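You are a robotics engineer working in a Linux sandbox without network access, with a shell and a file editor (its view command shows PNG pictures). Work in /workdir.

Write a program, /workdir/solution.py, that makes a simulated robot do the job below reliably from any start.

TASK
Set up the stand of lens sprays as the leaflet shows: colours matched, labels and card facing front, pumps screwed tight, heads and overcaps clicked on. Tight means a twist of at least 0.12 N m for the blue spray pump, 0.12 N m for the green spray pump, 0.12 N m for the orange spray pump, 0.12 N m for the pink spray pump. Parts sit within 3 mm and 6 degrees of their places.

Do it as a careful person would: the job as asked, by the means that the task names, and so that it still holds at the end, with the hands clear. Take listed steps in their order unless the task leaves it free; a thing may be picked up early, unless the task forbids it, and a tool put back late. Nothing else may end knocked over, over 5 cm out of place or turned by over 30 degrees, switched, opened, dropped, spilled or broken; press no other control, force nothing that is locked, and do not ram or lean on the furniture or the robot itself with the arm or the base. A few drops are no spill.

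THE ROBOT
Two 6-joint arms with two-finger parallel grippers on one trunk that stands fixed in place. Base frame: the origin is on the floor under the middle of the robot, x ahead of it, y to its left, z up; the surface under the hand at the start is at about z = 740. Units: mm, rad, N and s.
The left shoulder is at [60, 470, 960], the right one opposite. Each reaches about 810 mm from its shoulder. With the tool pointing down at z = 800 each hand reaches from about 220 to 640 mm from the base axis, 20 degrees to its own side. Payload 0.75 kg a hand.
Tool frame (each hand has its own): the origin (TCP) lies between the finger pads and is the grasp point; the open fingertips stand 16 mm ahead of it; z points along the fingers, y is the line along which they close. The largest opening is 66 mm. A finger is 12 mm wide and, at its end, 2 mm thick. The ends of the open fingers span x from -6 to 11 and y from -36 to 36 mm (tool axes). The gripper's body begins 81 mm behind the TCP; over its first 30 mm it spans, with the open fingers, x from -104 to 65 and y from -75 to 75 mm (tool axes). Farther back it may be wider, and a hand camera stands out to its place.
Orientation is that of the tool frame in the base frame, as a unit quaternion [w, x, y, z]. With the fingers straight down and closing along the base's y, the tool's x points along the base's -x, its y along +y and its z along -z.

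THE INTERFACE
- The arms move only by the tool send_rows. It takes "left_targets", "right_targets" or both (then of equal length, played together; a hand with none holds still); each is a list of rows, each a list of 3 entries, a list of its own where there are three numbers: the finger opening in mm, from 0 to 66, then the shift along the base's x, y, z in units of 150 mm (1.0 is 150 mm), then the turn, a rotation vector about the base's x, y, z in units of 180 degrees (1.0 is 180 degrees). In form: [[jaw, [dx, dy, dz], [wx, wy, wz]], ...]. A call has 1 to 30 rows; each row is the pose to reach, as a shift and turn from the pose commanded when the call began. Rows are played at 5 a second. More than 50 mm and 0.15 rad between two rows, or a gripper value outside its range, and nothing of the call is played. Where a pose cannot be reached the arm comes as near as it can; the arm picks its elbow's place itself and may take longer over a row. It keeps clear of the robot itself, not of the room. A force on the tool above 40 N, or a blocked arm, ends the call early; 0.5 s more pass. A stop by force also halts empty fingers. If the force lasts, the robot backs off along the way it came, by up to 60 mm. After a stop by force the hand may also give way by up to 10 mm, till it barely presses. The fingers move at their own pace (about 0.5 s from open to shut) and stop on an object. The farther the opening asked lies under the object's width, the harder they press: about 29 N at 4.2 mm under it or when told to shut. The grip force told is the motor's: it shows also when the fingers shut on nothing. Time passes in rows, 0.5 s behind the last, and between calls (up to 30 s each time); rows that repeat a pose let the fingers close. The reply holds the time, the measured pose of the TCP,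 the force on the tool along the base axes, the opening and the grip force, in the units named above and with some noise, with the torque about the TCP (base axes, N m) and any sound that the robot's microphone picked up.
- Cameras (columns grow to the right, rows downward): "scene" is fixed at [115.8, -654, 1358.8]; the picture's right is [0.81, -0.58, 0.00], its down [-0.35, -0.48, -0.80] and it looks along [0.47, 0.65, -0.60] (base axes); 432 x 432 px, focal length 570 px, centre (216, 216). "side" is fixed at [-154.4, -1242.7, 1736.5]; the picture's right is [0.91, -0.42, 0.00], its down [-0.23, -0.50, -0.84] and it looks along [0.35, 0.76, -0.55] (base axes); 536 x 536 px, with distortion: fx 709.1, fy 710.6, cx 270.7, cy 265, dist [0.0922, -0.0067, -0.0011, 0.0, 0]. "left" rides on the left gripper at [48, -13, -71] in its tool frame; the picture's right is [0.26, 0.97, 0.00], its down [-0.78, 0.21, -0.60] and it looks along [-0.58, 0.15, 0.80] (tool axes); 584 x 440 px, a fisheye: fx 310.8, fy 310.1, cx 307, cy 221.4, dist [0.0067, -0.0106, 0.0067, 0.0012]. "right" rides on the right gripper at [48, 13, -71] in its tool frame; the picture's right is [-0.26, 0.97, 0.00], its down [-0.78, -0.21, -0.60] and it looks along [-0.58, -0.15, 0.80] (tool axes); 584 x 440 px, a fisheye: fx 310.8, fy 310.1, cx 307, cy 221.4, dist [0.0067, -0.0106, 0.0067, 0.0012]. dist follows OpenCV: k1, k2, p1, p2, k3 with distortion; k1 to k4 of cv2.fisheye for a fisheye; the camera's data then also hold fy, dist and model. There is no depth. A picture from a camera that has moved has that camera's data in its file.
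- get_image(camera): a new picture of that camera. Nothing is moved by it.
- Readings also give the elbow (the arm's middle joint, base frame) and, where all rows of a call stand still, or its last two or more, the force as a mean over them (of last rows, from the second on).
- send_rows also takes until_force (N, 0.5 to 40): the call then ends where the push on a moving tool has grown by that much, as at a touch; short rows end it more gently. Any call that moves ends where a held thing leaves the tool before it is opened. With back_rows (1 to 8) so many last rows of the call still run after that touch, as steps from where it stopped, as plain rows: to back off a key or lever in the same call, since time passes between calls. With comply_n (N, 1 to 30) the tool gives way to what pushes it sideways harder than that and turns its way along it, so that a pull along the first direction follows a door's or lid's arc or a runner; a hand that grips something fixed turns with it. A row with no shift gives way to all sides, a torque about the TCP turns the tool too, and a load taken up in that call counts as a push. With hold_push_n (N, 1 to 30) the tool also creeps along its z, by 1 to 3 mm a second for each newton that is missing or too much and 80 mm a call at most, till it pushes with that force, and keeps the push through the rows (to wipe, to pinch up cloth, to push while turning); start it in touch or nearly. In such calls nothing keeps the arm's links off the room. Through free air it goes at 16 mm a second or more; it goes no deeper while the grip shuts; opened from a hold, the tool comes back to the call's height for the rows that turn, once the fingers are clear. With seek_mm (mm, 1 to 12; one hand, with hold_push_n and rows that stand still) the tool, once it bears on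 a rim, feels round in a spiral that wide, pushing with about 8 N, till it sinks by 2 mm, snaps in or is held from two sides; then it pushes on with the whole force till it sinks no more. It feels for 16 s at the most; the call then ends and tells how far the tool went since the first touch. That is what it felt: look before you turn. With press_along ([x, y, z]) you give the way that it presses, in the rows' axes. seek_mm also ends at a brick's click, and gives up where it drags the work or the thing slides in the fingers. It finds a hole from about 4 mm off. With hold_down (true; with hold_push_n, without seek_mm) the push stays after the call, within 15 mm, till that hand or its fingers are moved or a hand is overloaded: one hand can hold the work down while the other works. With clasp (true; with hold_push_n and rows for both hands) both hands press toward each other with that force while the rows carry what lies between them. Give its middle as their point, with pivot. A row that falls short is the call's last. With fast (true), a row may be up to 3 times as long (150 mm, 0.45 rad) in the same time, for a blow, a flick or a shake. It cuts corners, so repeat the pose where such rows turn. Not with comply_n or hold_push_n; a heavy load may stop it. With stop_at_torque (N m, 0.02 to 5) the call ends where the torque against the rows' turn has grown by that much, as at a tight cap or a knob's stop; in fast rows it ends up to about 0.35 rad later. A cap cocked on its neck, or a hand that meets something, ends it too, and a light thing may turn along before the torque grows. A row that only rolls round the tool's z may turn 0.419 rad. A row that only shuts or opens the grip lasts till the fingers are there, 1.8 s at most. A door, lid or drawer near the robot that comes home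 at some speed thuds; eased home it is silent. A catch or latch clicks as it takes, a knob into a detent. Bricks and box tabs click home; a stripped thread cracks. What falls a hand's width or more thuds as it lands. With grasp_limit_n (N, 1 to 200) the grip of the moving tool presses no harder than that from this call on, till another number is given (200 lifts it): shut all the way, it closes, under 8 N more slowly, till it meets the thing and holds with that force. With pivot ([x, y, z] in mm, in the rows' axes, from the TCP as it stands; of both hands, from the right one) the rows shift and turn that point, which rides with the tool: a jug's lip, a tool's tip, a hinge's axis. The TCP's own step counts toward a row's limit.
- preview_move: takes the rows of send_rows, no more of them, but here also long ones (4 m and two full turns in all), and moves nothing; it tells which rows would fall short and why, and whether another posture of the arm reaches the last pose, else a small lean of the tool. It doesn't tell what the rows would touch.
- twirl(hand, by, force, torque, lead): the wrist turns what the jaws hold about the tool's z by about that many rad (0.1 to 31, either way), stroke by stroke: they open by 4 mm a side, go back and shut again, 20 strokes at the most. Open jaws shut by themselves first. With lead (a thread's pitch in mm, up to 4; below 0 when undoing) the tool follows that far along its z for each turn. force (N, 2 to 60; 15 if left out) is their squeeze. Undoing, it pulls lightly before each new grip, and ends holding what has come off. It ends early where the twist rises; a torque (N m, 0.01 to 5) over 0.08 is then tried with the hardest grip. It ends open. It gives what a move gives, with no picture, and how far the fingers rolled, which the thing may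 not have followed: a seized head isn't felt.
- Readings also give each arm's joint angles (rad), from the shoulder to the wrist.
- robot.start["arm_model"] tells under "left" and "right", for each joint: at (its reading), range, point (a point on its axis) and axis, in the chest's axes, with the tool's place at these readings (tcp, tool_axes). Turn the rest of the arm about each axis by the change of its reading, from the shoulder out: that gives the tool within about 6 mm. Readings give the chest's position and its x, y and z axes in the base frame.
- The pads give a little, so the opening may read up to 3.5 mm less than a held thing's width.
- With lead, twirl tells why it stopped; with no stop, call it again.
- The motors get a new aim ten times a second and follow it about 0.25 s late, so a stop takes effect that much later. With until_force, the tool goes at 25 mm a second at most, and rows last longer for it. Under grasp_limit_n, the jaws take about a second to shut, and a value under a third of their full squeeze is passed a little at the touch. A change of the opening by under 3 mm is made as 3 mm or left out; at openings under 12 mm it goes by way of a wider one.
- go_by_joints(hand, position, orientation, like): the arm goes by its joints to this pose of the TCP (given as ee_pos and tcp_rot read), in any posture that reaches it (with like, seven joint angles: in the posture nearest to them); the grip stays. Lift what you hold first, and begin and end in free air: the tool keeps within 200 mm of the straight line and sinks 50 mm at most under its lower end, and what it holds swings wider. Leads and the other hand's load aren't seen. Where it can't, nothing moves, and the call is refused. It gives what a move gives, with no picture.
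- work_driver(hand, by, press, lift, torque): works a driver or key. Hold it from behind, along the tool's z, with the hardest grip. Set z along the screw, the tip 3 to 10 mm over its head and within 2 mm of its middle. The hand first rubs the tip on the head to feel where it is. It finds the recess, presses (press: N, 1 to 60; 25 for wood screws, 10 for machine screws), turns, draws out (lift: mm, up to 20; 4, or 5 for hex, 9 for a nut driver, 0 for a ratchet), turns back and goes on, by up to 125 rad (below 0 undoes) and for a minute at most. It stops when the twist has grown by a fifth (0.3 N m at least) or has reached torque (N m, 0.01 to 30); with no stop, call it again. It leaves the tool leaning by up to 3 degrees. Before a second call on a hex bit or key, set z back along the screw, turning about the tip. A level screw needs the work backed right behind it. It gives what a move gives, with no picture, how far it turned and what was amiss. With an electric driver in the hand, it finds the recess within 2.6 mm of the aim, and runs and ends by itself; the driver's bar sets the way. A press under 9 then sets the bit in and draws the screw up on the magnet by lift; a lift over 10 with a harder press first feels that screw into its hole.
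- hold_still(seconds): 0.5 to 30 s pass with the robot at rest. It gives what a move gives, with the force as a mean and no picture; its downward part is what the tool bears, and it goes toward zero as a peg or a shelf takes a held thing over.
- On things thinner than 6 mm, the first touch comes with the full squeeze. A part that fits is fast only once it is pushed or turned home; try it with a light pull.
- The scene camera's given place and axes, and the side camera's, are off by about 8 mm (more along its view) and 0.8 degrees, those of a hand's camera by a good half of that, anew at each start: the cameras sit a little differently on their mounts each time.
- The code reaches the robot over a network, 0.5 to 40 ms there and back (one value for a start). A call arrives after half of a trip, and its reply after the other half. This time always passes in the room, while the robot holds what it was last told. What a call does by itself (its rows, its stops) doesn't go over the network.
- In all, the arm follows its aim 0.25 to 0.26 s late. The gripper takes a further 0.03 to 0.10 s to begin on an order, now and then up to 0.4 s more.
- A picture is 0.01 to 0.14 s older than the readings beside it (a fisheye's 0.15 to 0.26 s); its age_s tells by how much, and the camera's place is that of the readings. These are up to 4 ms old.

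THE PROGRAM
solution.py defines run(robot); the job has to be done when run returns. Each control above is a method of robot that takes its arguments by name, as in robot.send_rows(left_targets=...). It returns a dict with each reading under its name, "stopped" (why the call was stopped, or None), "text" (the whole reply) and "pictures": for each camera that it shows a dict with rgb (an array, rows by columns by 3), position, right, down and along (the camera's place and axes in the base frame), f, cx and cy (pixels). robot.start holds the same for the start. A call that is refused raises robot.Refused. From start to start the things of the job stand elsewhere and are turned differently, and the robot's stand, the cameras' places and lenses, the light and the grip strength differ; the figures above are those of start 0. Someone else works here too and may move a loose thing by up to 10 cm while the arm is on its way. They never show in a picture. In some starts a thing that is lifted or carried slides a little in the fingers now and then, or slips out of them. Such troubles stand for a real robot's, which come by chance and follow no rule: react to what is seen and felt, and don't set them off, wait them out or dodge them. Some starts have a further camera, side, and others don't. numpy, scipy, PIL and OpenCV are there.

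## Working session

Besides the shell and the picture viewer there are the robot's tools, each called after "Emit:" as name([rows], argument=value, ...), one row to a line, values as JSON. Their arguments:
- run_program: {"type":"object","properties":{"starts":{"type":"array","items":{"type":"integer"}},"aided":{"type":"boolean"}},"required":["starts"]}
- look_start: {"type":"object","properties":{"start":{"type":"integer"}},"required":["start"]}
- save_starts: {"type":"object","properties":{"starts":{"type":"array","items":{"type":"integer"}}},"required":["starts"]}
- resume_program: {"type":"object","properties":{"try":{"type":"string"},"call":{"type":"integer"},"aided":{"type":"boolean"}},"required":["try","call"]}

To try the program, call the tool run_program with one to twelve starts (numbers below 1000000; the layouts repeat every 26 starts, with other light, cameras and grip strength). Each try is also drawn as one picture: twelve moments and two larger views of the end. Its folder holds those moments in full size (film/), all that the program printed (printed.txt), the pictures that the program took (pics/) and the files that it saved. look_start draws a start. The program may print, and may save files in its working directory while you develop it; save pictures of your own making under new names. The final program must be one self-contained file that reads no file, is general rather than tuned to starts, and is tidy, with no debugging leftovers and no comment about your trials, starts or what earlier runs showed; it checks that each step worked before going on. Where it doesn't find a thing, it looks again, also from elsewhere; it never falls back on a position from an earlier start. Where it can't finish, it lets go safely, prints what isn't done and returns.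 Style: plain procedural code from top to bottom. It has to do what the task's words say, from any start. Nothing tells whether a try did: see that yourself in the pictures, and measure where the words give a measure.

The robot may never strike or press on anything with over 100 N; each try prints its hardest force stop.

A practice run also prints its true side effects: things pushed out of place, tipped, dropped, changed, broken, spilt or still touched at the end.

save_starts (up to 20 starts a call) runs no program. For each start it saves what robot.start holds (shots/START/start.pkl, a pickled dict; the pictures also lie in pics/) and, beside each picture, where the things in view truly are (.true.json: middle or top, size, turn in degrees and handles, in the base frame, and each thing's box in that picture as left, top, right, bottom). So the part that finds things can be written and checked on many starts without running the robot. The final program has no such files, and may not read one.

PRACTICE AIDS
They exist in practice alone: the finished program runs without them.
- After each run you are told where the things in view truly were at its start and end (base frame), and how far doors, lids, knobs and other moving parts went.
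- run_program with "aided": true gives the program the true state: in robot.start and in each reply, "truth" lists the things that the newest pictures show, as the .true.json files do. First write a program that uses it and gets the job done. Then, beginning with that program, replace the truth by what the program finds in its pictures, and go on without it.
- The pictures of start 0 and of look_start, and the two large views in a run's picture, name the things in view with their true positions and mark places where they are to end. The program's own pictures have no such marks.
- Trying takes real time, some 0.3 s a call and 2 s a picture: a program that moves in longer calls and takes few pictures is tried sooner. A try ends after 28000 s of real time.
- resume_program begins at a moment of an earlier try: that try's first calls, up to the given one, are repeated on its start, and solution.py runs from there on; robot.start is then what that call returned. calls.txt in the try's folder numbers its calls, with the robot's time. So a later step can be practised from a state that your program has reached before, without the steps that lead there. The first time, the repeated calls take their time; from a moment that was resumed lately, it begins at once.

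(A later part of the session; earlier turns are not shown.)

```bash
cd /workdir; cat src/f_plan.py src/g_grasp.py
```

```text
# ---------------------------------------------------------------- keeping clear

def hand_balls(hand, jaw):
    """Points with radii that fill a hand, in its tool frame."""
    balls = []
    for side in (-1, 1):
        for z in (16, 10, 3, -5, -13, -20, -28, -36):
            x0, x1, y0, y1 = (np.interp(-z, -FINGER[:, 0], FINGER[:, k]) for k in range(1, 5))
            balls += [[x, side * (jaw / 2 + y), z, 0] for x in (x0, (x0 + x1) / 2, x1) for y in (y0, y1)]
        balls += [[x, side * (jaw / 2 + 17), z, 12] for x in (-15, 14) for z in (-48, -66)]
    balls += [[x, y, -95, 16] for x in (-14, 10) for y in np.linspace(-61, 61, 7)]
    balls += [[-4, 0, -125, 35], [-4, 0, -165, 36], [0, 0, -205, 42], [-78, 0, -120, 31], [-45, 0, -122, 16],
              [53, 13 * SIDE[hand], -77, 14], [36, 13 * SIDE[hand], -86, 9]]
    balls = np.array(balls, float)
    return balls + np.outer(0.03 * np.maximum(-balls[:, 2], 0), (0, 0, 0, 1)) + (0, PAD[1], 0, 0)


def arm_balls(hand, q):
    """Places along the forearm, for one or many sets of joint angles."""
    places = linkage(hand, q)[1]
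    return places[..., 3:4, :] + np.linspace(0.18, 1, 6)[:, None] * (places[..., 2:3, :] - places[..., 3:4, :])


def outer_points(thing):
    """Points that cover a thing, in its own frame."""
    points = np.vstack([part["edges"][:, 0] for part in SHAPES[thing["kind"]]])
    return points[np.unique((points / 7).round(), axis=0, return_index=True)[1]]


def load_of(hand):
    return next((thing for thing in STATE["things"].values() if thing.get("hand") == hand), None)


def gaps(points, radii, skip=(), far=40.0):
    """The distance of balls from the nearest thing, up to a limit."""
    gap = np.full(points.shape[:-1], far)
    flat, radii = points.reshape(-1, 3), np.broadcast_to(radii, gap.shape).ravel()
    for thing in STATE["things"].values():
        if among(thing, skip):
            continue
        frame, parts = place_of(thing), SHAPES[thing["kind"]]
        for part in parts[:1] if thing["kind"] in ("card", "stand", "holder") else parts:
            corners = apply(frame, part["corners"])
            near = np.nonzero(np.abs(flat[:, 2] - corners[:, 2].mean()) < np.ptp(corners[:, 2]) / 2 + far + radii)[0]
            near = near[(np.abs(flat[near] - corners.mean(0)).T < np.ptp(corners, axis=0)[:, None] / 2 + far + radii[near]).all(0)]
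            planes = part["planes"] @ inverse(frame)
            depth = (flat[near] @ planes[:, :3].T + planes[:, 3]).max(1) - radii[near]
            gap.ravel()[near] = np.minimum(gap.ravel()[near], depth)
    return gap


def clearance(hand, tools, jaw=None, skip=(), loaded=True, alone=False):
    """How far the arm and its load stay from everything else, for many tool poses."""
    balls, load = hand_balls(hand, opening(hand) if jaw is None else jaw), load_of(hand)
    if load and loaded:
        balls = np.vstack([balls, np.pad(apply(load["pose"], outer_points(load)), ((0, 0), (0, 1)))])
    points = np.concatenate([apply(tools, balls[:, :3]), arm_balls(hand, solve_joints(hand, tools))], 1)
    radii = np.r_[balls[:, 3], np.full(6, 42.0)]
    gap = gaps(points, radii, tuple(skip) + (load,))
    gap = np.minimum(gap, np.maximum(points[..., 0] - 185, points[..., 2] - 870) - radii).min(1)
    if not alone:
        other = OTHER[hand]
        coarse = np.array([[0, 0, -10, 25 + opening(other) / 4], [0, 0, -50, 35 + opening(other) / 4], [0, -45, -92, 42],
                           [0, 45, -92, 42], [45, 0, -80, 28], [-75, 0, -120, 38], [0, 0, -150, 45], [0, 0, -205, 45]])
        centres = np.vstack([apply(tool_pose(other), coarse[:, :3]), arm_balls(other, joints(other))])
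        for centre, radius in zip(centres, np.r_[coarse[:, 3], np.full(6, 45.0)]):
            gap = np.minimum(gap, (norm(points - centre) - radii).min(1) - radius - 10)
    return gap


def route(hand, goal):
    """Joint angles of a clear way to a tool pose, or None."""
    begin, end = joints(hand), solve_joints(hand, goal)

    def lifted(q, height, back):
        tool = forward(hand, q)
        tool = moved(tool, height * UP + back * unit((shoulder(hand) - tool[:3, 3]) * (1, 1, 0)))
        return [] if height + back == 0 or joint_room(hand, tool) < 0 else [solve_joints(hand, tool)]

    lifts = ((0, 0), (45, 0), (100, 10), (170, 50), (70, 120))
    ways = [lifted(begin, *first) + lifted(end, *last) + [end] for first in lifts for last in lifts]
    chance = np.random.default_rng(0)
    for _ in range(40):
        via = (begin + end) / 2 + chance.normal((0, -0.35, 0.2, 0, 0, 0), (0.3, 0.25, 0.3, 0.1, 0.4, 0.3))
        if joint_room(hand, forward(hand, via)) > 0:
            ways.append(lifted(begin, 45, 0) + [via] + lifted(end, 45, 0) + [end])
    levers = np.array([600, 600, 450, 150, 200, 100])
    for way in sorted(ways, key=lambda way: norm(np.diff([begin] + way, axis=0) * levers).sum()):
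        path = np.vstack([[begin]] + [np.linspace(a, b, int(norm((b - a) * levers) / 14) + 2)[1:]
                                      for a, b in zip([begin] + way, way)])
        tools = forward(hand, path)
        gap = clearance(hand, tools)
        gone = np.r_[0, np.cumsum(norm(np.diff(path, axis=0) * levers))]
        if (gap >= np.minimum(np.minimum(gap[0] + 0.1 * gone, gap[-1] + 0.1 * (gone[-1] - gone)), 22) - 2).all():
            return way
    return None


def travel(hand, goal, jaw=None, pace=34.0):
    way = route(hand, goal)
    if way is None:
        raise Failed(f"the {hand} arm finds no clear way")
    for q in way[:-1]:
        drive(hand, [q], pace=pace)
    drive(hand, way[-1:], jaw=jaw, pace=pace, rest=1)
    learn_bias(hand)


def park(hand):
    goal = pose((300, -430 * SIDE[hand], 1010), aimed(0, 75 * DEG))
    if norm(tool_pose(hand)[:3, 3] - goal[:3, 3]) > 30:
        travel(hand, goal)


def watch(hand, points, things=(), earlier=(), toward=None, away=150):
    """Takes a picture of points on things, from another direction than the earlier ones."""
    headings, pitches, aways, slants = (grid.ravel() for grid in np.meshgrid(
        np.arange(-180, 180, 12) * DEG, np.arange(30, 116, 12) * DEG, (115, 150, 200, 270), (0.25, 0.45)))
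    rots, middle, lens = aimed(headings, pitches), np.mean(points, 0), STATE["lens"][hand]
    sights = np.c_[-np.sin(slants), np.full(len(slants), -0.1 * SIDE[hand]), np.cos(slants)]
    tools = pose(middle - (rots @ (lens["mount"][:3, 3] + aways[:, None] * sights)[..., None])[..., 0], rots)
    eyes = tools @ lens["mount"]
    backs = unit(eyes[:, :3, 3] - middle)
    cost = 0.6 * norm((solve_joints(hand, tools) - joints(hand)) * (2, 2, 2, 0.6, 0.6, 0.4)) + np.abs(aways - away) / 35
    for view in earlier:
        cost += 20 * np.maximum(np.abs(backs @ unit(view["eye"][:3, 3] - middle)) - 0.45, 0) ** 2
    if toward is not None:
        cost += 8 * (1 - backs @ unit(np.asarray(toward, float)))
    order = np.argsort(cost)
    order = order[(joint_room(hand, tools[order]) > 0.06) & (tools[order, 2, 3] > MAT_TOP + 100)]
    for part in np.array_split(order, len(order) // 150 + 1):
        for k in part[clearance(hand, tools[part]) > 16]:
            view = dict(lens, eye=eyes[k], hands={h: (tools[k] if h == hand else tool_pose(h), opening(h)) for h in HANDS})
            if in_picture(view, project(view, points), 25).all() and in_sight(view, points, things).all() and route(hand, tools[k]):
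                travel(hand, tools[k])
                return look(hand)
    return None
# ---------------------------------------------------------------- choosing grasps
# A grasp is the tool's pose in the frame of the thing. Where no single grasp serves at both
# ends of a move, the thing is set down on the way and taken anew.

# height on the thing, depth between the fingers, width, step between headings, cost
HOLDS = {"bottle": [(50, 4, 33.5, 90, 0), (48, 18, 33.5, 90, 3), (14, 18, 33.5, 90, 5), (70.5, 10.5, 16.5, 15, 5)],
         "pump": [(9.5, 10, 25, 15, 0)],
         "head": [(10, 10.5, 13.8, 15, 0)],
         "cap": [(14, 9, 22, 15, 0)]}
LIFT = {"bottle": 38, "pump": 72, "head": 22, "cap": 26, "card": 35}


def grasps_for(kind):
    """Grasps with their widths and costs."""
    found = []
    if kind == "card":
        spots = [(y, 158, np.arange(30, 151, 10)) for y in (0, -60, 60)] + [
            (102, 158, np.arange(0, 61, 10)), (-102, 158, np.arange(120, 181, 10))]
        for y, z, pitches in spots:
            for pitch in pitches * DEG:
                for rot in aimed(-90 * DEG, pitch, np.array([0, np.pi])):
                    found.append((pose((0, y, z) - rot @ (PAD + (0, 0, 2)), rot), 3, abs(y) / 15))
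    for height, depth, width, step, cost in HOLDS.get(kind, ()):
        for heading in np.arange(0, 360, step) * DEG:
            for rot in aimed(heading, np.arange(-175, 181, 5 if step == 90 or heading % (np.pi / 2) < 0.01 else 10) * DEG):
                if width > 30 or kind != "bottle" or rot[2, 2] < 0:
                    blind = kind == "head" and rot[0, 0] > -0.55
                    found.append((pose(height * UP - rot @ (PAD + (0, 0, depth)), rot), width, cost + 4 * blind))
    return [np.array(column) for column in zip(*found)]


def backed_off(tools, share=1.0):
    """Where the open hand waits before it closes in on a grasp."""
    return moved(tools, share * (14 * UP - 30 * tools[..., :3, 2]))


def posture_cost(hand, tools, kind):
    """How awkward tool poses are for taking or setting down; infinite where they can't be had."""
    steep, flipped = np.arcsin(np.clip(-tools[..., 2, 2], -1, 1)) / DEG, tools[..., 2, 0] > 0.3
    fair = (np.abs(tools[..., 2, 1]) < 0.12) & (steep > (-5 if kind == "card" else 28))
    room = np.min([joint_room(hand, t) for t in (tools[fair], moved(tools[fair], LIFT[kind] * UP), backed_off(tools[fair]))], 0)
    cost = np.full(fair.shape, np.inf)
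    straight = np.maximum(1 - (solve_joints(hand, tools[fair])[:, 2] - JOINT_LOW[2]) / 0.7, 0)
    cost[fair] = np.where(room > 0, 3 * np.maximum(1 - room / 0.3, 0) ** 2 + 4 * straight ** 2, np.inf)
    return cost + ((steep - 58) / (40 if kind == "card" else 18)) ** 2 + 3 * flipped


def crowding_cost(hand, tools, widths, thing, at_rest):
    """The cost of coming near to other things on the way in and out of grasps."""
    cost = np.zeros(len(tools))
    for width in np.unique(widths):
        own = tools[widths == width]
        ways = np.concatenate([own, backed_off(own, 0.4), backed_off(own)])
        gap = clearance(hand, ways, min(width + (26 if at_rest is None else 12), 66), () if at_rest else (thing,), False,
                        not (at_rest and thing.get("hand")))
        gap = np.minimum(gap.reshape(3, -1).min(0), clearance(hand, moved(own, LIFT[thing["kind"]] * UP), width, (thing,), False, True))
        gap -= 4 * (thing["kind"] == "card")
        cost[widths == width] = np.where(gap > 0.5, 2 * np.maximum(1 - gap / 4, 0), np.inf)
    return cost


def resting(kind, place, rot):
    """The pose of a thing that rests, turned so, with its middle over a place."""
    parts = SHAPES[kind]
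    low = min((part["corners"] @ rot.T)[:, 2].min() for part in parts)
    return pose(np.asarray(place) - (rot @ parts[0]["middle"]) * (1, 1, 0) - low * UP, rot)


def free_spots(thing, count=6):
    """Places on the mat with room around them."""
    grid = np.array([(x, y, 0) for x in np.arange(-160, 70, 15) for y in np.arange(-250, 251, 15)], float)
    spots = apply(STATE["things"]["mat", None]["pose"], grid)
    room = gaps(spots + 12 * UP, 0, (thing, STATE["things"]["mat", None]), 90.0)
    merit, chosen = room - 0.12 * np.abs(spots[:, 1]) - 0.1 * np.abs(spots[:, 0] - 400), []
    merit[room < (45 if thing["kind"] == "bottle" else 28)] = -np.inf
    while len(chosen) < count and merit.max() > -np.inf:
        chosen.append(spots[merit.argmax()])
        merit[norm(spots - chosen[-1]) < 75] = -np.inf
    return chosen


def is_upright(thing):
    return place_of(thing)[2, 2] > 0.9


def turned(frame, step):
    """A pose turned about its own z in all steps of so many degrees."""
    return list(frame @ pose(rot=turn(2, np.arange(0, 360, step) * DEG)))


def way_stations(thing):
    """Poses in which a thing may be set down on the mat on its way."""
    kind, stations = thing["kind"], []
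    rots = [] if kind in ("pump", "card") else [np.eye(3)]
    if not is_upright(thing) and kind != "card":
        rots += list(turn(1, np.pi / 2) @ turn(2, np.arange(4) * np.pi / 2))
    for spot in free_spots(thing) if rots else ():
        stations += [resting(kind, spot, turn(2, yaw) @ rot) for rot in rots for yaw in np.arange(0, 360, 30) * DEG]
    return stations


def plan_move(thing, goals, stations=(), hands=HANDS):
    """The first leg of the best way to a goal: hand, grasp, width, both end poses, and whether it ends there."""
    kind, frame = thing["kind"], place_of(thing)
    middle = apply(frame, SHAPES[kind][0]["middle"])
    askew = np.array({"bottle": [0, -7, 7, -14, 14, -21, 21], "card": [0, 4, 8, 11, 14, 17, 20]}.get(kind, [0]))
    askew = askew[:1] if thing.get("hand") else askew
    starts = [pose(middle) @ pose(rot=turn(2, angle * DEG)) @ pose(-middle) @ frame for angle in askew]
    grasps, widths, extra = grasps_for(kind)
    poses = np.array(starts + list(goals) + list(stations))
    tools = poses[:, None] @ grasps
    if kind == "card":
        tools[:len(starts), :, :3, 3] = tools[0, :, :3, 3]
    cost = np.hstack([posture_cost(hand, tools, kind) + extra / 2 + (0 if hand in hands and not load_of(hand) else np.inf) for hand in HANDS])
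    first, last = len(starts), len(starts) + len(goals)
    cost[:first] += (np.abs(askew) / 1.6)[:, None]
    checked = np.zeros(len(poses), bool)
    while True:
        onward = np.where((np.arange(len(poses)) >= first) & (np.arange(len(poses)) < last), 0, np.inf)
        for _ in range(4):
            by_grasp = (cost + onward[:, None]).min(0)
            onward[last:] = (cost[last:] + by_grasp).min(1) + 7
        if not np.isfinite((cost[:first] + by_grasp).min()):
            return None
        rows, columns = [(cost[:first] + by_grasp).min(1).argmin()], []
        while not first <= rows[-1] < last:
            columns.append((cost[rows[-1]] + by_grasp).argmin())
            rows.append((cost[:, columns[-1]] + onward).argmin())
        if checked[rows].all():
            break
        for row in np.array(rows)[~checked[rows]]:
            checked[row] = True
            for hand, part in zip(HANDS, np.split(cost[row], 2)):
                fair = np.isfinite(part)
                part[fair] += crowding_cost(hand, tools[row, fair], widths[fair], thing, None if 0 < row < first else row == 0)
    number, k = divmod(columns[0], len(grasps))
    STATE["dbg"] = [(HANDS[c // len(grasps)], widths[c % len(grasps)], [(np.round(np.array([np.arctan2(t[1, 2], t[0, 2]), np.arcsin(-t[2, 2])]) / DEG).tolist(), "F" * int(t[2, 0] > .3), round(float(cost[r, c]), 1)) for r in rows[i:i + 2] for t in [tools[r, c % len(grasps)]]]) for i, c in enumerate(columns)], askew[rows[0]]
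    return {"hand": HANDS[number], "grasp": grasps[k], "width": widths[k], "take": inverse(frame) @ tools[rows[0], k],
            "goal": poses[rows[1]], "last": rows[1] < last, "askew": rows[0] > 0}
```

```bash
cd /workdir; cat src/h_find.py
```

```text
# ---------------------------------------------------------------- finding things
# Colour votes from all pictures give likely places; there each way of resting is tried against
# the colours and then the edges. Label, nozzle and opening tell which way round a thing is.

MAT_TOP = 749.0
SURVEY = [(300, 330, 950, 0, 100, 0), (420, 340, 940, -35, 80, 25), (490, 210, 970, -35, 55, -25),
          (470, 60, 960, -15, 60, 35), (400, -30, 960, -45, 70, 0), (370, 30, 930, -30, 95, -25),
          (290, 130, 1010, 5, 75, 20), (270, 0, 930, -15, 105, 40), (400, 170, 930, -5, 85, -50),
          (330, 230, 910, -30, 60, 0), (430, 270, 1010, 0, 95, 0)]


def lattice(*axes):
    return np.stack(np.meshgrid(*axes, indexing="ij"), -1).reshape(-1, len(axes)).astype(float)


def ring(radius, count=12):
    return radius * turn(2, np.arange(count) * 2 * np.pi / count)[:, :, 0]


def hollow(radius):
    return np.vstack([ring(radius * share) for share in (0.3, 0.55, 0.75)]), ring(radius * 0.95), -UP, False


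# points on a mark, points beside it, the way it faces, and whether it is white (or a dark hollow)
MARKS_OF = {"bottle": [(lattice([-16.7], [-9, -3, 3, 9], [27, 33, 49, 56]), lattice([-16.7], [-9, 0, 9], [14, 19]),
                        -np.eye(3)[0], True)],
            "head": [(lattice([-6.8], [-0.8, 0, 0.8], [8.7, 9.5, 10.3]),
                      np.array([(-5.4, -3.9, 9), (-6.4, 4, 9), (-5.4, -3.9, 7), (-6.4, 4, 7), (-6.6, 0, 4.5)]),
                      -np.eye(3)[0], True)],
            "cap": [hollow(11)]}


def name_of(thing):
    return " ".join(filter(None, (thing["colour"], thing["kind"])))


def middle_of(thing):
    return apply(place_of(thing), SHAPES[thing["kind"]][0]["middle"])


def has_heading(thing):
    return thing["kind"] not in ("pump", "cap") or abs(place_of(thing)[2, 2]) < 0.9


def survey():
    """Takes pictures from many postures and calibrates arms and cameras with them."""
    views = []
    for hand in HANDS:
        park(OTHER[hand])
        side, own = -SIDE[hand], []
        for x, y, z, heading, pitch, roll in SURVEY:
            travel(hand, pose((x, side * y - 30 * (side < 0), z), aimed(side * heading * DEG, pitch * DEG, side * roll * DEG)))
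            own.append(look(hand))
        find_mount(hand, own)
        views += own
    for view in views:
        place_view(view, STATE["offset"][view["hand"]], STATE["mount"][view["hand"]])
    calibrate(views)
    return views


def on_furniture(points):
    """The places on table, mat, stand or rack that lie under points."""
    floor = np.full(len(points), -np.inf)
    for kind in FIXED:
        frame = STATE["things"][kind, None]["pose"]
        for part in SHAPES[kind]:
            local = apply(inverse(frame), points) * (1, 1, 0) + part["middle"] * UP
            inside = (local @ part["planes"][:, :3].T + part["planes"][:, 3]).max(1) < 0
            floor[inside] = np.maximum(floor[inside], frame[2, 3] + part["corners"][:, 2].max())
    return np.c_[points[:, :2], floor]


def painted(view, points, paint):
    pixels = project(view, points)
    return likeness(sample(view["rgb"], pixels), paint) * in_picture(view, pixels)


def votes(views, points, paint):
    """The share of the pictures with a clear sight of each point that show a paint there."""
    shown = np.array([in_picture(view, project(view, points)) & in_sight(view, points, paint=paint) for view in views])
    return (shown * [painted(view, points, paint) for view in views]).sum(0) / (shown.sum(0) + 0.15 * len(views) ** 0.7)


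def best_views(thing, views, count=7):
    """The nearest pictures that show most of a thing."""
    points, merits = outer_points(thing), []
    for view in views:
        own = apply(place_of(thing, view), points)
        share = (in_picture(view, project(view, own), 4) & in_sight(view, own, [thing])).mean()
        merits.append(share ** 2 / norm(own.mean(0) - view["eye"][:3, 3]) * (share > 0.3))
    return [views[k] for k in np.argsort(merits)[::-1][:count] if merits[k] > 0]


def colour_match(thing, views, frames=None):
    """For poses of a thing: the share of it that shows in its colour, and that of its surroundings."""
    parts = [part for part in SHAPES[thing["kind"]] if part["paint"] == "own"]
    points = np.vstack([part["corners"][::5] for part in parts])
    middle, half = (points.min(0) + points.max(0)) / 2, np.ptp(points, axis=0) / 2
    shells = [middle + (points - middle) * (1 + grow / half) for grow in (-1.8, 3.5)]
    sums = np.zeros((2, 1 if frames is None else len(frames), 2))
    for view in views:
        own = place_of(thing, view)[None] if frames is None else frames
        for total, shell in zip(sums, shells):
            world = apply(own, shell).reshape(-1, 3)
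            shown = in_picture(view, project(view, world))
            if len(own) == 1:
                shown &= in_sight(view, world, [thing], paint=thing["colour"])
            total += np.stack([painted(view, world, thing["colour"]) * shown, shown], 1).reshape(len(own), -1, 2).sum(1)
    return sums[..., 0] / (sums[..., 1] + 0.15 * len(points))


def mark_shown(thing, views, frame):
    """How strongly the pictures speak for (above 0) or against a thing's mark being where a pose has it."""
    total = 0.0
    for on, beside, facing, white in MARKS_OF[thing["kind"]]:
        for view in views:
            world, sight = apply(frame, np.vstack([on, beside])), view["eye"][:3, 3] - apply(frame, on.mean(0))
            weight = np.clip(unit(sight) @ frame[:3, :3] @ facing - 0.15, 0, 0.45) * min(700 / norm(sight), 4)
            if weight and in_picture(view, project(view, world)).all() and in_sight(view, world, [thing]).all():
                rgb = sample(view["rgb"], project(view, world)) + 12.0
                inner, outer = np.split(np.log(rgb.min(1)) if white else -np.log(rgb.max(1)), [len(on)])
                contrast = inner.mean() - np.median(outer) if white else np.percentile(inner, 80) - np.median(outer)
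                total += weight * np.clip(contrast / (0.2 if white else 0.3) - 1, -1, 1.5)
    return total


def orient(thing, views):
    """Turns a thing the way round that its mark shows; returns the way to look from if that is in doubt."""
    kind, middle = thing["kind"], SHAPES[thing["kind"]][0]["middle"]
    if kind not in MARKS_OF:
        return None
    rots = turn(0, np.array([0, np.pi])) if kind == "cap" else turn(2, np.arange(0, 360, 90 if kind == "bottle" else 10) * DEG)
    frames = thing["pose"] @ pose(middle - rots @ middle, rots)
    shown = np.array([mark_shown(thing, views, frame) for frame in frames])
    facings = frames[:, :3, :3] @ MARKS_OF[kind][0][2]
    best = shown.argmax()
    rivals = np.where(facings @ facings[best] < 0.6, shown, -np.inf)
    thing["pose"] = frames[best]
    STATE["dbg"] = (shown[best], rivals.max())
    if shown[best] - rivals.max() > 1 and shown[best] > (0.5 if kind == "head" else -0.5):
        return None
    unsure = (shown > shown[best] - 1) & (facings[:, 2] > -0.5)
    return facings[np.argmax(np.where(unsure, -np.abs(shown) - 0.2 * facings[:, 0], -np.inf))]


def resting_turns(kind, raised):
    yaws = turn(2, np.arange(0, 360, 15) * DEG)
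    standing, lying = {"bottle": (6, 24), "pump": (1, 0) if raised else (0, 24), "head": (1, 0), "cap": (1, 12)}[kind]
    return np.vstack([yaws[:standing], yaws[:lying] @ turn(1, np.pi / 2)])


def find(sought, views):
    """Looks for a loose thing in pictures; tells whether it is found."""
    kind, colour = sought["kind"], sought["colour"]
    STATE["things"].pop((kind, colour), None)
    if not views:
        return False
    grid = on_furniture(apply(STATE["things"]["mat", None]["pose"], lattice(np.arange(-225, 285, 3.5), np.arange(-330, 325, 3.5), [0])))
    grid = grid[grid[:, 2] < MAT_TOP + (40 if kind == "bottle" else 70)]
    grid = grid[np.argsort(-sum(painted(view, grid + 5 * UP, colour) for view in views))[:2500]]
    score, tried = votes(views, grid + 5 * UP, colour), []
    while len(tried) < 30 and score.max() > 0.35:
        peak = grid[score.argmax()]
        near = (norm(grid - peak) < 45) & (score > 0.6 * score.max()) & (grid[:, 2] == peak[2])
        blob = connected_components(norm(grid[near, None] - grid[near]) < 6)[1]
        spot = grid[near][blob == blob[score[near].argmax()]].mean(0)
        score[norm(grid - peak) < 22] = 0
        raised = spot[2] > MAT_TOP + 40
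        rots = resting_turns(kind, raised)
        frames = np.array([pose(spot, rot) if kind == "pump" and rot[2, 2] > 0.9 else resting(kind, spot, rot) for rot in rots])
        thing = {"kind": kind, "colour": colour, "pose": frames[0]}
        seen = best_views(thing, views, 5)
        shifts = lattice([-2, -1, 0, 1, 2], [-2, -1, 0, 1, 2], [0]) * (5 if kind == "bottle" else 2.5)
        trials = moved(frames[:, None], shifts).reshape(-1, 4, 4)
        inner, outer = colour_match(thing, seen, trials)
        merit = (inner - 0.6 * outer) * (0.8 if raised != (kind == "pump") else 1)
        for upright in (True, False):
            own = np.where((trials[:, 2, 2] > 0.9) == upright, merit, -1)
            tried.append((own.max(), trials[own.argmax()], seen))
    found = []
    for merit, frame, seen in sorted(tried, key=lambda trial: -trial[0])[:4]:
        if merit > 0.2:
            thing = {"kind": kind, "colour": colour, "pose": frame}
            edges = fit(thing, seen, [4, 4, 1.5, 0, 0, 0.2 * has_heading(thing)])
            inner, outer = colour_match(thing, seen)[:, 0]
            found.append((edges + inner - 0.6 * outer, edges, inner, thing, outer, merit))
    STATE["dbg"] = [np.array([f[0], f[1], f[2], f[4], f[5]]) for f in sorted(found, key=lambda f: -f[0])[:2]]
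    _, edges, inner, thing = max(found, key=lambda trial: trial[0], default=(0, 0, 0, None))[:4]
    if edges < 0.2 or inner < 0.55 or edges + inner < 0.9:
        return False
    STATE["things"][kind, colour] = sought
    sought.update(pose=thing["pose"], hand=None, base=None)
    return True


def view_of(points, things=(), earlier=(), toward=None, away=150):
    """A picture of points by the free hand that is better placed for it, or None."""
    for hand in sorted(HANDS, key=lambda hand: norm(shoulder(hand) - points[0])):
        if not load_of(hand):
            if not load_of(OTHER[hand]):
                park(OTHER[hand])
            view = watch(hand, points, things, earlier, toward, away)
            if view:
                return view
    return None


def search(thing, views):
    """Looks over ever more of the table, outward from where a thing was thought to be, till it is found."""
    spots = on_furniture(apply(STATE["things"]["mat", None]["pose"], lattice(np.arange(-200, 270, 30), np.arange(-300, 301, 30), [0])))
    spots = spots[spots[:, 2] < MAT_TOP + 70] + 10 * UP
    spots = spots[gaps(spots, 0) > 0]
    spots = spots[np.argsort(norm(spots - middle_of(thing)))]
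    for _ in range(25):
        for view in views:
            spots = spots[~(in_picture(view, project(view, spots), 20) & in_sight(view, spots) & (norm(spots - view["eye"][:3, 3]) < 400))]
        if not len(spots):
            break
        view, spots = view_of(spots[:1], toward=UP, away=250), spots[1:]
        if view:
            views.append(view)
            if find(thing, views):
                return
    raise Failed(f"the {name_of(thing)} is not found")


def inspect(thing):
    """Makes sure by fresh pictures where a thing is and which way round."""
    views, toward = [], None
    for _ in range(5):
        view = view_of(middle_of(thing)[None], [thing], views, toward, 150 if views else 220)
        views += [view] if view else []
        if (thing.get("base") or thing["kind"] == "card") and fit_resting(thing, views, 3, 3) > 0.2:
            thing["sure"] = True
            return
        if thing["kind"] == "card":
            raise Failed("the card is not where it was")
        if not find(thing, views):
            search(thing, views)
        toward = orient(thing, views)
        note("inspect", name_of(thing), middle_of(thing), thing["pose"][:3, 0], thing["pose"][2, 2], toward, STATE["dbg"])
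        thing["sure"] = toward is None
        if thing["sure"] and len(best_views(thing, views)) > 1:
            break
    fit_resting(thing, best_views(thing, views), 2)


def find_all(views):
    """Finds the kit and its parts; a part that is not found is first sought behind the card."""
    find_kit(views)
    hidden = STATE["things"]["card", None]["pose"] @ pose((70, 0, 0))
    parts = {(kind, colour): {"kind": kind, "colour": colour, "pose": hidden, "sure": False}
             for kind in ("pump", "bottle", "cap", "head") for colour in COLOURS}
    for thing in [thing for thing in parts.values() if find(thing, views)]:
        seen = best_views(thing, views)
        thing["sure"] = orient(thing, views) is None and len(seen) > 2
        fit(thing, seen, [2, 2, 1.5, 0, 0, 0.1 * has_heading(thing)], 4)
    for key, thing in parts.items():
        if key not in STATE["things"]:
            attempt(inspect, thing, 1)
    return parts


def find_kit(views):
    """Finds the stand, and with it the mat and the fixtures; then the card in its holder."""
    xs, ys = np.arange(330, 740, 5), np.arange(-330, 330, 5)
    dark = votes(views, lattice(xs, ys, [MAT_TOP + 30]), "dark").reshape(len(xs), len(ys)).astype(np.float32)
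    trials = []
    for yaw in np.arange(-30, 31, 3) * DEG:
        local = np.abs(lattice(np.arange(-120, 121, 5), np.arange(-165, 166, 5), [0]) @ turn(2, yaw))[:, :2] - (45, 135)
        inside, around = local.max(1) < 0, np.abs(local.max(1) - 18) < 12
        match = cv2.filter2D(dark, -1, (inside / inside.sum() - around / around.sum()).reshape(49, -1))
        i, j = np.unravel_index(match.argmax(), match.shape)
        trials.append((match.max(), xs[i], ys[j], yaw))
    match, x, y, yaw = max(trials)
    stand = {"kind": "stand", "colour": None, "pose": pose((x, y, MAT_TOP), turn(2, yaw))}
    q = fit(stand, best_views(stand, views, 10), [6, 6, 2, 0, 0, 0.04], 12)
    if match < 0.3 or q < 0.15:
        raise Failed("the stand is not found")
    STATE["things"].update({(kind, None): dict(stand, kind=kind) for kind in FIXED})
    card = {"kind": "card", "colour": None, "sure": True, "pose": stand["pose"] @ pose(GROOVE)}
    q2 = fit(card, best_views(card, views, 8), [4, 4, 2, 0, 0.05, 0.02])
    if q2 < 0.2:
        raise Failed("the card is not found")
    STATE["things"]["card", None] = card
    STATE["dbg"] = (match, q, q2)
```

```bash
cd /workdir; cat src/i_ops.py
```

```text
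# ---------------------------------------------------------------- taking and setting down

GRIP = {"bottle": 20, "pump": 20, "head": 200, "cap": 200, "card": 200}


def fit_resting(thing, views, wide=4.0, high=1.5):
    b = thing["pose"]
    lean = 0.02 * (thing["kind"] == "card")
    quality = fit(thing, views, [wide, wide, high, lean, lean, (0.04 if thing["kind"] in HOLDS else 0.005) * wide * has_heading(thing)], 2 * wide)
    if thing["kind"] in FIXED:
        for kind in FIXED:
            STATE["things"][kind, None]["pose"] = thing["pose"]
    note("rest fit", name_of(thing), quality, thing["pose"][:3, 3] - b[:3, 3], rotvec(thing["pose"][:3, :3] @ b[:3, :3].T) / DEG)
    return quality


def has_slipped_out(thing):
    return opening(thing["hand"]) < thing["width"] - max(1.2, 0.2 * thing["width"])


def fit_held(thing, views):
    """Measures how a thing sits in the fingers, which it may have slid in."""
    begin, trials = thing["pose"], []
    if has_slipped_out(thing):
        raise Failed(f"the {name_of(thing)} has slipped out")
    swivel = np.r_[0, 0, 0, np.abs(begin[:3, 2])] * 0.04 * (thing["kind"] == "head")
    searches = [([1.5, 0.4, 1.5, 0.02, 0.05, 0.02], 4, 1), ([4, 0.4, 4, 0.02, 0.2, 0.02], 10, 0.8)]
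    if thing["kind"] == "card":
        searches = [([1.5, 1.5, 1.5, 0.012, 0.015, 0.012], 4, 1), ([8, 3, 8, 0.03, 0.08, 0.03], 22, 0.85)]
    for spread, reach, merit in searches:
        thing["pose"] = begin
        trials.append((merit * fit(thing, views, spread + swivel, reach), thing["pose"]))
    quality, thing["pose"] = max(trials, key=lambda trial: trial[0])
    note("held fit", name_of(thing), trials[0][0], trials[1][0], thing["pose"][:3, 3] - begin[:3, 3], rotvec(thing["pose"][:3, :3] @ begin[:3, :3].T) / DEG)
    return quality


def grip(hand, force):
    play(hand, [], jaw=0, rest=7, grasp_limit_n=force)
    return opening(hand)


def is_free(hand, tool, jaw=None, margin=8.0):
    return joint_room(hand, tool) > 0 and clearance(hand, tool[None], jaw)[0] > margin


def close_in(hand, thing, grasp, jaw):
    """Brings the open fingers round a thing, and measures its place on the way."""
    begin, views, is_card = place_of(thing), [], thing["kind"] == "card"
    tool = begin @ grasp
    if is_card:
        stops = [moved(backed_off(tool, 2), -aside * begin[:3, 0]) for aside in (80, 40)] + [backed_off(tool, 1.2)]
    else:
        stops = [backed_off(tool, 2.5), backed_off(tool, 1.2)]
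    for stop in [stop for stop in stops if is_free(hand, stop, jaw, 3)] or [backed_off(tool)]:
        travel(hand, moved(stop, (place_of(thing) - begin)[:3, 3]), jaw=jaw)
        views.append(look(hand))
        if (fit_held if thing.get("hand") else fit_resting)(thing, views if is_card else views[-1:]) < 0.18:
            raise Failed(f"the {name_of(thing)} is not where it was")
    slide(hand, moved(backed_off(place_of(thing) @ grasp, 0.3), 8 * UP), pace=12, rest=1)
    if not is_card:
        fit_resting(thing, [views[-1], look(hand)], 2)
    slide(hand, moved(place_of(thing) @ grasp, 4 * UP), pace=6)
    descend(hand, place_of(thing) @ grasp, PAD + (0, 0, 10), within=0.8)


def take(thing, plan):
    """Grips a thing as planned; from the other hand, if that one holds it."""
    hand, kind, giver = plan["hand"], thing["kind"], thing.get("hand")
    if not giver:
        park(OTHER[hand])
    close_in(hand, thing, plan["take"], min(plan["width"] + (26 if plan["askew"] or kind == "card" else 12), 66))
    in_hand = inverse(tool_pose(hand)) @ place_of(thing)
    width = grip(hand, GRIP[kind])
    note("width", width, STATE["reading"][hand + "_gripper_force"])
    if not max(plan["width"] - 4, 1) < width < plan["width"] + (5 if plan["askew"] else 2.5):
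        raise Failed(f"the fingers did not close on the {name_of(thing)}")
    thing.update(pose=in_hand, hand=hand, base=None, width=min(width, plan["width"] - 1))
    if giver:
        withdraw(giver, 30)
    else:
        lift(hand, LIFT[kind])
    centre_in_hand(thing, plan)
    if kind != "card":
        fit_held(thing, [look(hand)])


def centre_in_hand(thing, plan):
    """The closing fingers centre a thing between them and square it to their faces."""
    nominal, now = inverse(plan["grasp"]), thing["pose"]
    contact = apply(plan["grasp"], PAD + (0, 0, 8))
    rot = turn(1, rotvec(now[:3, :3] @ nominal[:3, :3].T)[1]) @ nominal[:3, :3]
    thing["pose"] = pose(apply(now, contact) * (1, 0, 1) + (0, PAD[1], 0) - rot @ contact, rot)


def withdraw(hand, jaw):
    """Opens the fingers and backs off as far as there is room."""
    set_jaw(hand, jaw)
    for tool in [backed_off(tool_pose(hand), share) for share in (1.3, 1, 0.6)] + [moved(tool_pose(hand), 25 * UP)]:
        if joint_room(hand, tool) > -0.05:
            return slide(hand, tool, pace=8, rest=1)


def let_go(thing, base=None):
    hand = thing["hand"]
    drive(hand, [joints(hand)], pace=4)
    thing.update(pose=place_of(thing), hand=None, base=base)
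    withdraw(hand, thing["width"] + (22 if thing["kind"] == "card" else 12))
    return hand


def tool_for(thing, goal, height=0.0):
    return moved(goal @ inverse(thing["pose"]), height * UP)


def best_goal(thing, goals, height=20.0):
    """Of several goals for a held thing, the one that its hand reaches best."""
    hand, tools = thing["hand"], tool_for(thing, np.array(goals))
    room = np.minimum(joint_room(hand, tools), joint_room(hand, moved(tools, height * UP)))
    gap = np.full(len(tools), -np.inf)
    if (room > -0.08).any():
        gap[room > -0.08] = clearance(hand, tools[room > -0.08], opening(hand) + 10, loaded=False, alone=True)
    if gap.max() < -2:
        raise Failed(f"the {name_of(thing)} cannot be brought to its place as it is held")
    reach = solve_joints(hand, tools)[:, 2]
    return goals[np.argmax(np.minimum(gap, 4) + 8 * np.minimum(room, 0.3) + 3 * np.minimum(reach, 1.2))]


def set_down(thing, goal):
    """Sets a held thing down on the mat."""
    hand = thing["hand"]
    travel(hand, tool_for(thing, goal, 22))
    fit_held(thing, [look(hand)])
    slide(hand, tool_for(thing, goal, 9), pace=6)
    descend(hand, tool_for(thing, goal), thing["pose"][:3, 3], 4, -6, 3, 2)
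    let_go(thing)
    thing["pose"] = pose(thing["pose"][:3, 3], goal[:3, :3])
    if fit_resting(thing, [look(hand)], 3, 2) < 0.2:
        thing["sure"] = False


def line_up(thing, goal, base, height):
    """Brings a held thing right over its goal on a base, as the hand's camera sees both; returns that goal."""
    hand = thing["hand"]
    above = tool_for(thing, goal, height + 15)
    back = moved(above, 6 * UP - 28 * unit(above[:3, 2] * (1, 1, 0)))
    travel(hand, back if is_free(hand, back, margin=3) else moved(above, 10 * UP))
    views = [look(hand)]
    fit_held(thing, views)
    slide(hand, tool_for(thing, goal, height + 15), pace=10, rest=1)
    views.append(look(hand))
    if fit_held(thing, views[1:]) < 0.12:
        raise Failed(f"the {name_of(thing)} is not seen in the hand")
    on_base = apply(inverse(base["pose"]), goal[:3, 3])
    if fit_resting(base, views, 3, 2.5) < 0.15:
        raise Failed(f"the {name_of(base)} is not where it was")
    return best_goal(thing, [pose(apply(base["pose"], on_base), goal[:3, :3])], height)


def come_down(thing, goal, gate, lowest, step=4.0):
    """Lowers a held thing from above a gate till it bears on something; returns its height over the goal."""
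    hand = thing["hand"]
    drive(hand, solve_joints(hand, np.array([tool_for(thing, goal, gate + up) for up in (6, 16, 10, 5)])), pace=4)
    learn_bias(hand)
    height = descend(hand, tool_for(thing, goal), thing["pose"][:3, 3], gate, lowest, step)
    note("  down", name_of(thing), place_of(thing)[:3, 3] - goal[:3, 3], STATE["reading"][hand + "_wrist_force"])
    return height


def along_sight(thing, goal, rise):
    """A goal moved along the camera's line of sight, where its place is least sure, till it is so much higher."""
    sight = goal[:3, 3] - (tool_for(thing, goal, 15) @ STATE["lens"][thing["hand"]]["mount"])[:3, 3]
    return moved(goal, np.clip(rise, -3, 3) * sight / min(sight[2], -0.45 * norm(sight)))


def tries_round(thing, goal, step):
    """A goal and others a little beside it, first along the way that the hand points."""
    ahead = unit(tool_for(thing, goal)[:3, 2] * (1, 1, 0))
    return [moved(goal, step * (a * ahead + b * np.cross(UP, ahead))) for a, b in ((0, 0), (1, 0), (-1, 0), (0, 1), (0, -1))]


def insert(thing, goal, base, gates, passed, step):
    """Lowers a held thing through narrow gates; where it bears on a rim, it is lifted and tried anew."""
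    for _ in range(3):
        goal = line_up(thing, goal, base, gates[0])
        height = come_down(thing, goal, gates[0], -5) if len(gates) == 1 else pass_gates(thing, goal, gates)
        if height < passed:
            return goal
        gate = min(gates, key=lambda gate: abs(gate - height))
        for trial in tries_round(thing, along_sight(thing, goal, height - gate), step):
            if pass_gates(thing, trial, [lower for lower in gates if lower <= gate]) < passed:
                return trial
        slide(thing["hand"], moved(tool_pose(thing["hand"]), (gates[0] - gate + 22) * UP), pace=6)
    raise Failed(f"the {name_of(thing)} does not go into its place")


def pass_gates(thing, goal, gates):
    if len(gates) == 1:
        return come_down(thing, goal, gates[0], -5)
    height = come_down(thing, goal, gates[0], gates[0] - 12)
    return height if height > gates[0] - 9 else descend(thing["hand"], tool_for(thing, goal), thing["pose"][:3, 3], gates[1], -5)


def press(thing, steps):
    """Leans on a held thing by so many steps of a few newtons, or till it snaps home."""
    hand, begin, snaps = thing["hand"], place_of(thing)[:3, 3], STATE["snaps"]
    for _ in range(steps):
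        push = jacobian(hand, joints(hand), begin)[:3].T @ (-3.5 * UP) / STIFFNESS
        play(hand, [STATE["aim"][hand] + push], pace=3, rest=2)
        note("   press", place_of(thing)[:3, 3] - begin, STATE["reading"][hand + "_mean force"])
        if STATE["snaps"] > snaps or STATE["reading"][hand + "_wrist_force"][2] > 34 or norm(place_of(thing)[:3, 3] - begin) > 9:
            break


def pick_up(thing, goals, necks=()):
    """Takes a thing in a grasp that suits one of its goals; where none does, it is set down on the way."""
    for _ in range(5):
        if not thing["sure"]:
            inspect(thing)
        stations = way_stations(thing) + [frame for bottle in necks for frame in turned(bottle["pose"] @ pose(62 * UP), 30)]
        if thing["sure"]:
            plan = plan_move(thing, goals, stations)
        else:
            plan = plan_move(thing, [frame for frame in stations if norm(rotvec(frame[:3, :3] @ thing["pose"][:3, :3].T)) > 1])
        if plan is None:
            raise Failed(f"no way is found to move the {name_of(thing)}")
        note("PLAN", name_of(thing), STATE["dbg"])
        take(thing, plan)
        if plan["last"] and thing["sure"]:
            return plan["goal"]
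        under = [bottle for bottle in necks if norm((bottle["pose"] - plan["goal"])[:2, 3]) < 1]
        if under:
            drop_in(thing, plan["goal"], under[0])
        else:
            set_down(thing, plan["goal"])
    raise Failed(f"the {name_of(thing)} could not be taken the right way round")


def clear_hands(thing):
    """After a mishap: sets down what the hands hold, and frees them."""
    for hand in HANDS:
        load = load_of(hand)
        if load and has_slipped_out(load):
            load.update(pose=place_of(load), hand=None, sure=False)
            load["pose"] = moved(load["pose"], (MAT_TOP + 15 - middle_of(load)[2]) * UP)
            STATE["things"].pop((load["kind"], load["colour"]))
        elif load and load["kind"] != "card":
            slide(hand, moved(tool_pose(hand), LIFT[load["kind"]] * UP), pace=8)
            rot = place_of(load)[:3, :3]
            as_held = [resting(load["kind"], spot, turn(2, yaw * DEG) @ rot) for spot in free_spots(load) for yaw in range(0, 360, 30)]
            try:
                goal = best_goal(load, way_stations(load) or as_held)
            except Failed:
                goal = best_goal(load, as_held)
            set_down(load, goal)
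        if not load_of(hand) and clearance(hand, tool_pose(hand)[None])[0] < 15:
            withdraw(hand, max(opening(hand) + 12, STATE["jaw"][hand]))
    thing["sure"] = False


def attempt(step, thing, tries=4):
    """Does a step on a thing, if need be several times; tells whether it worked."""
    for _ in range(tries):
        try:
            step(thing)
            return True
        except Failed as trouble:
            print(f"{name_of(thing)}: {trouble}")
            note("TROUBLE", step.__name__, BASE[0] + len(TEXTS))
        for _ in range(3):
            try:
                clear_hands(thing)
                break
            except Failed as trouble:
                print(f"while freeing the hands: {trouble}")
    return False
```

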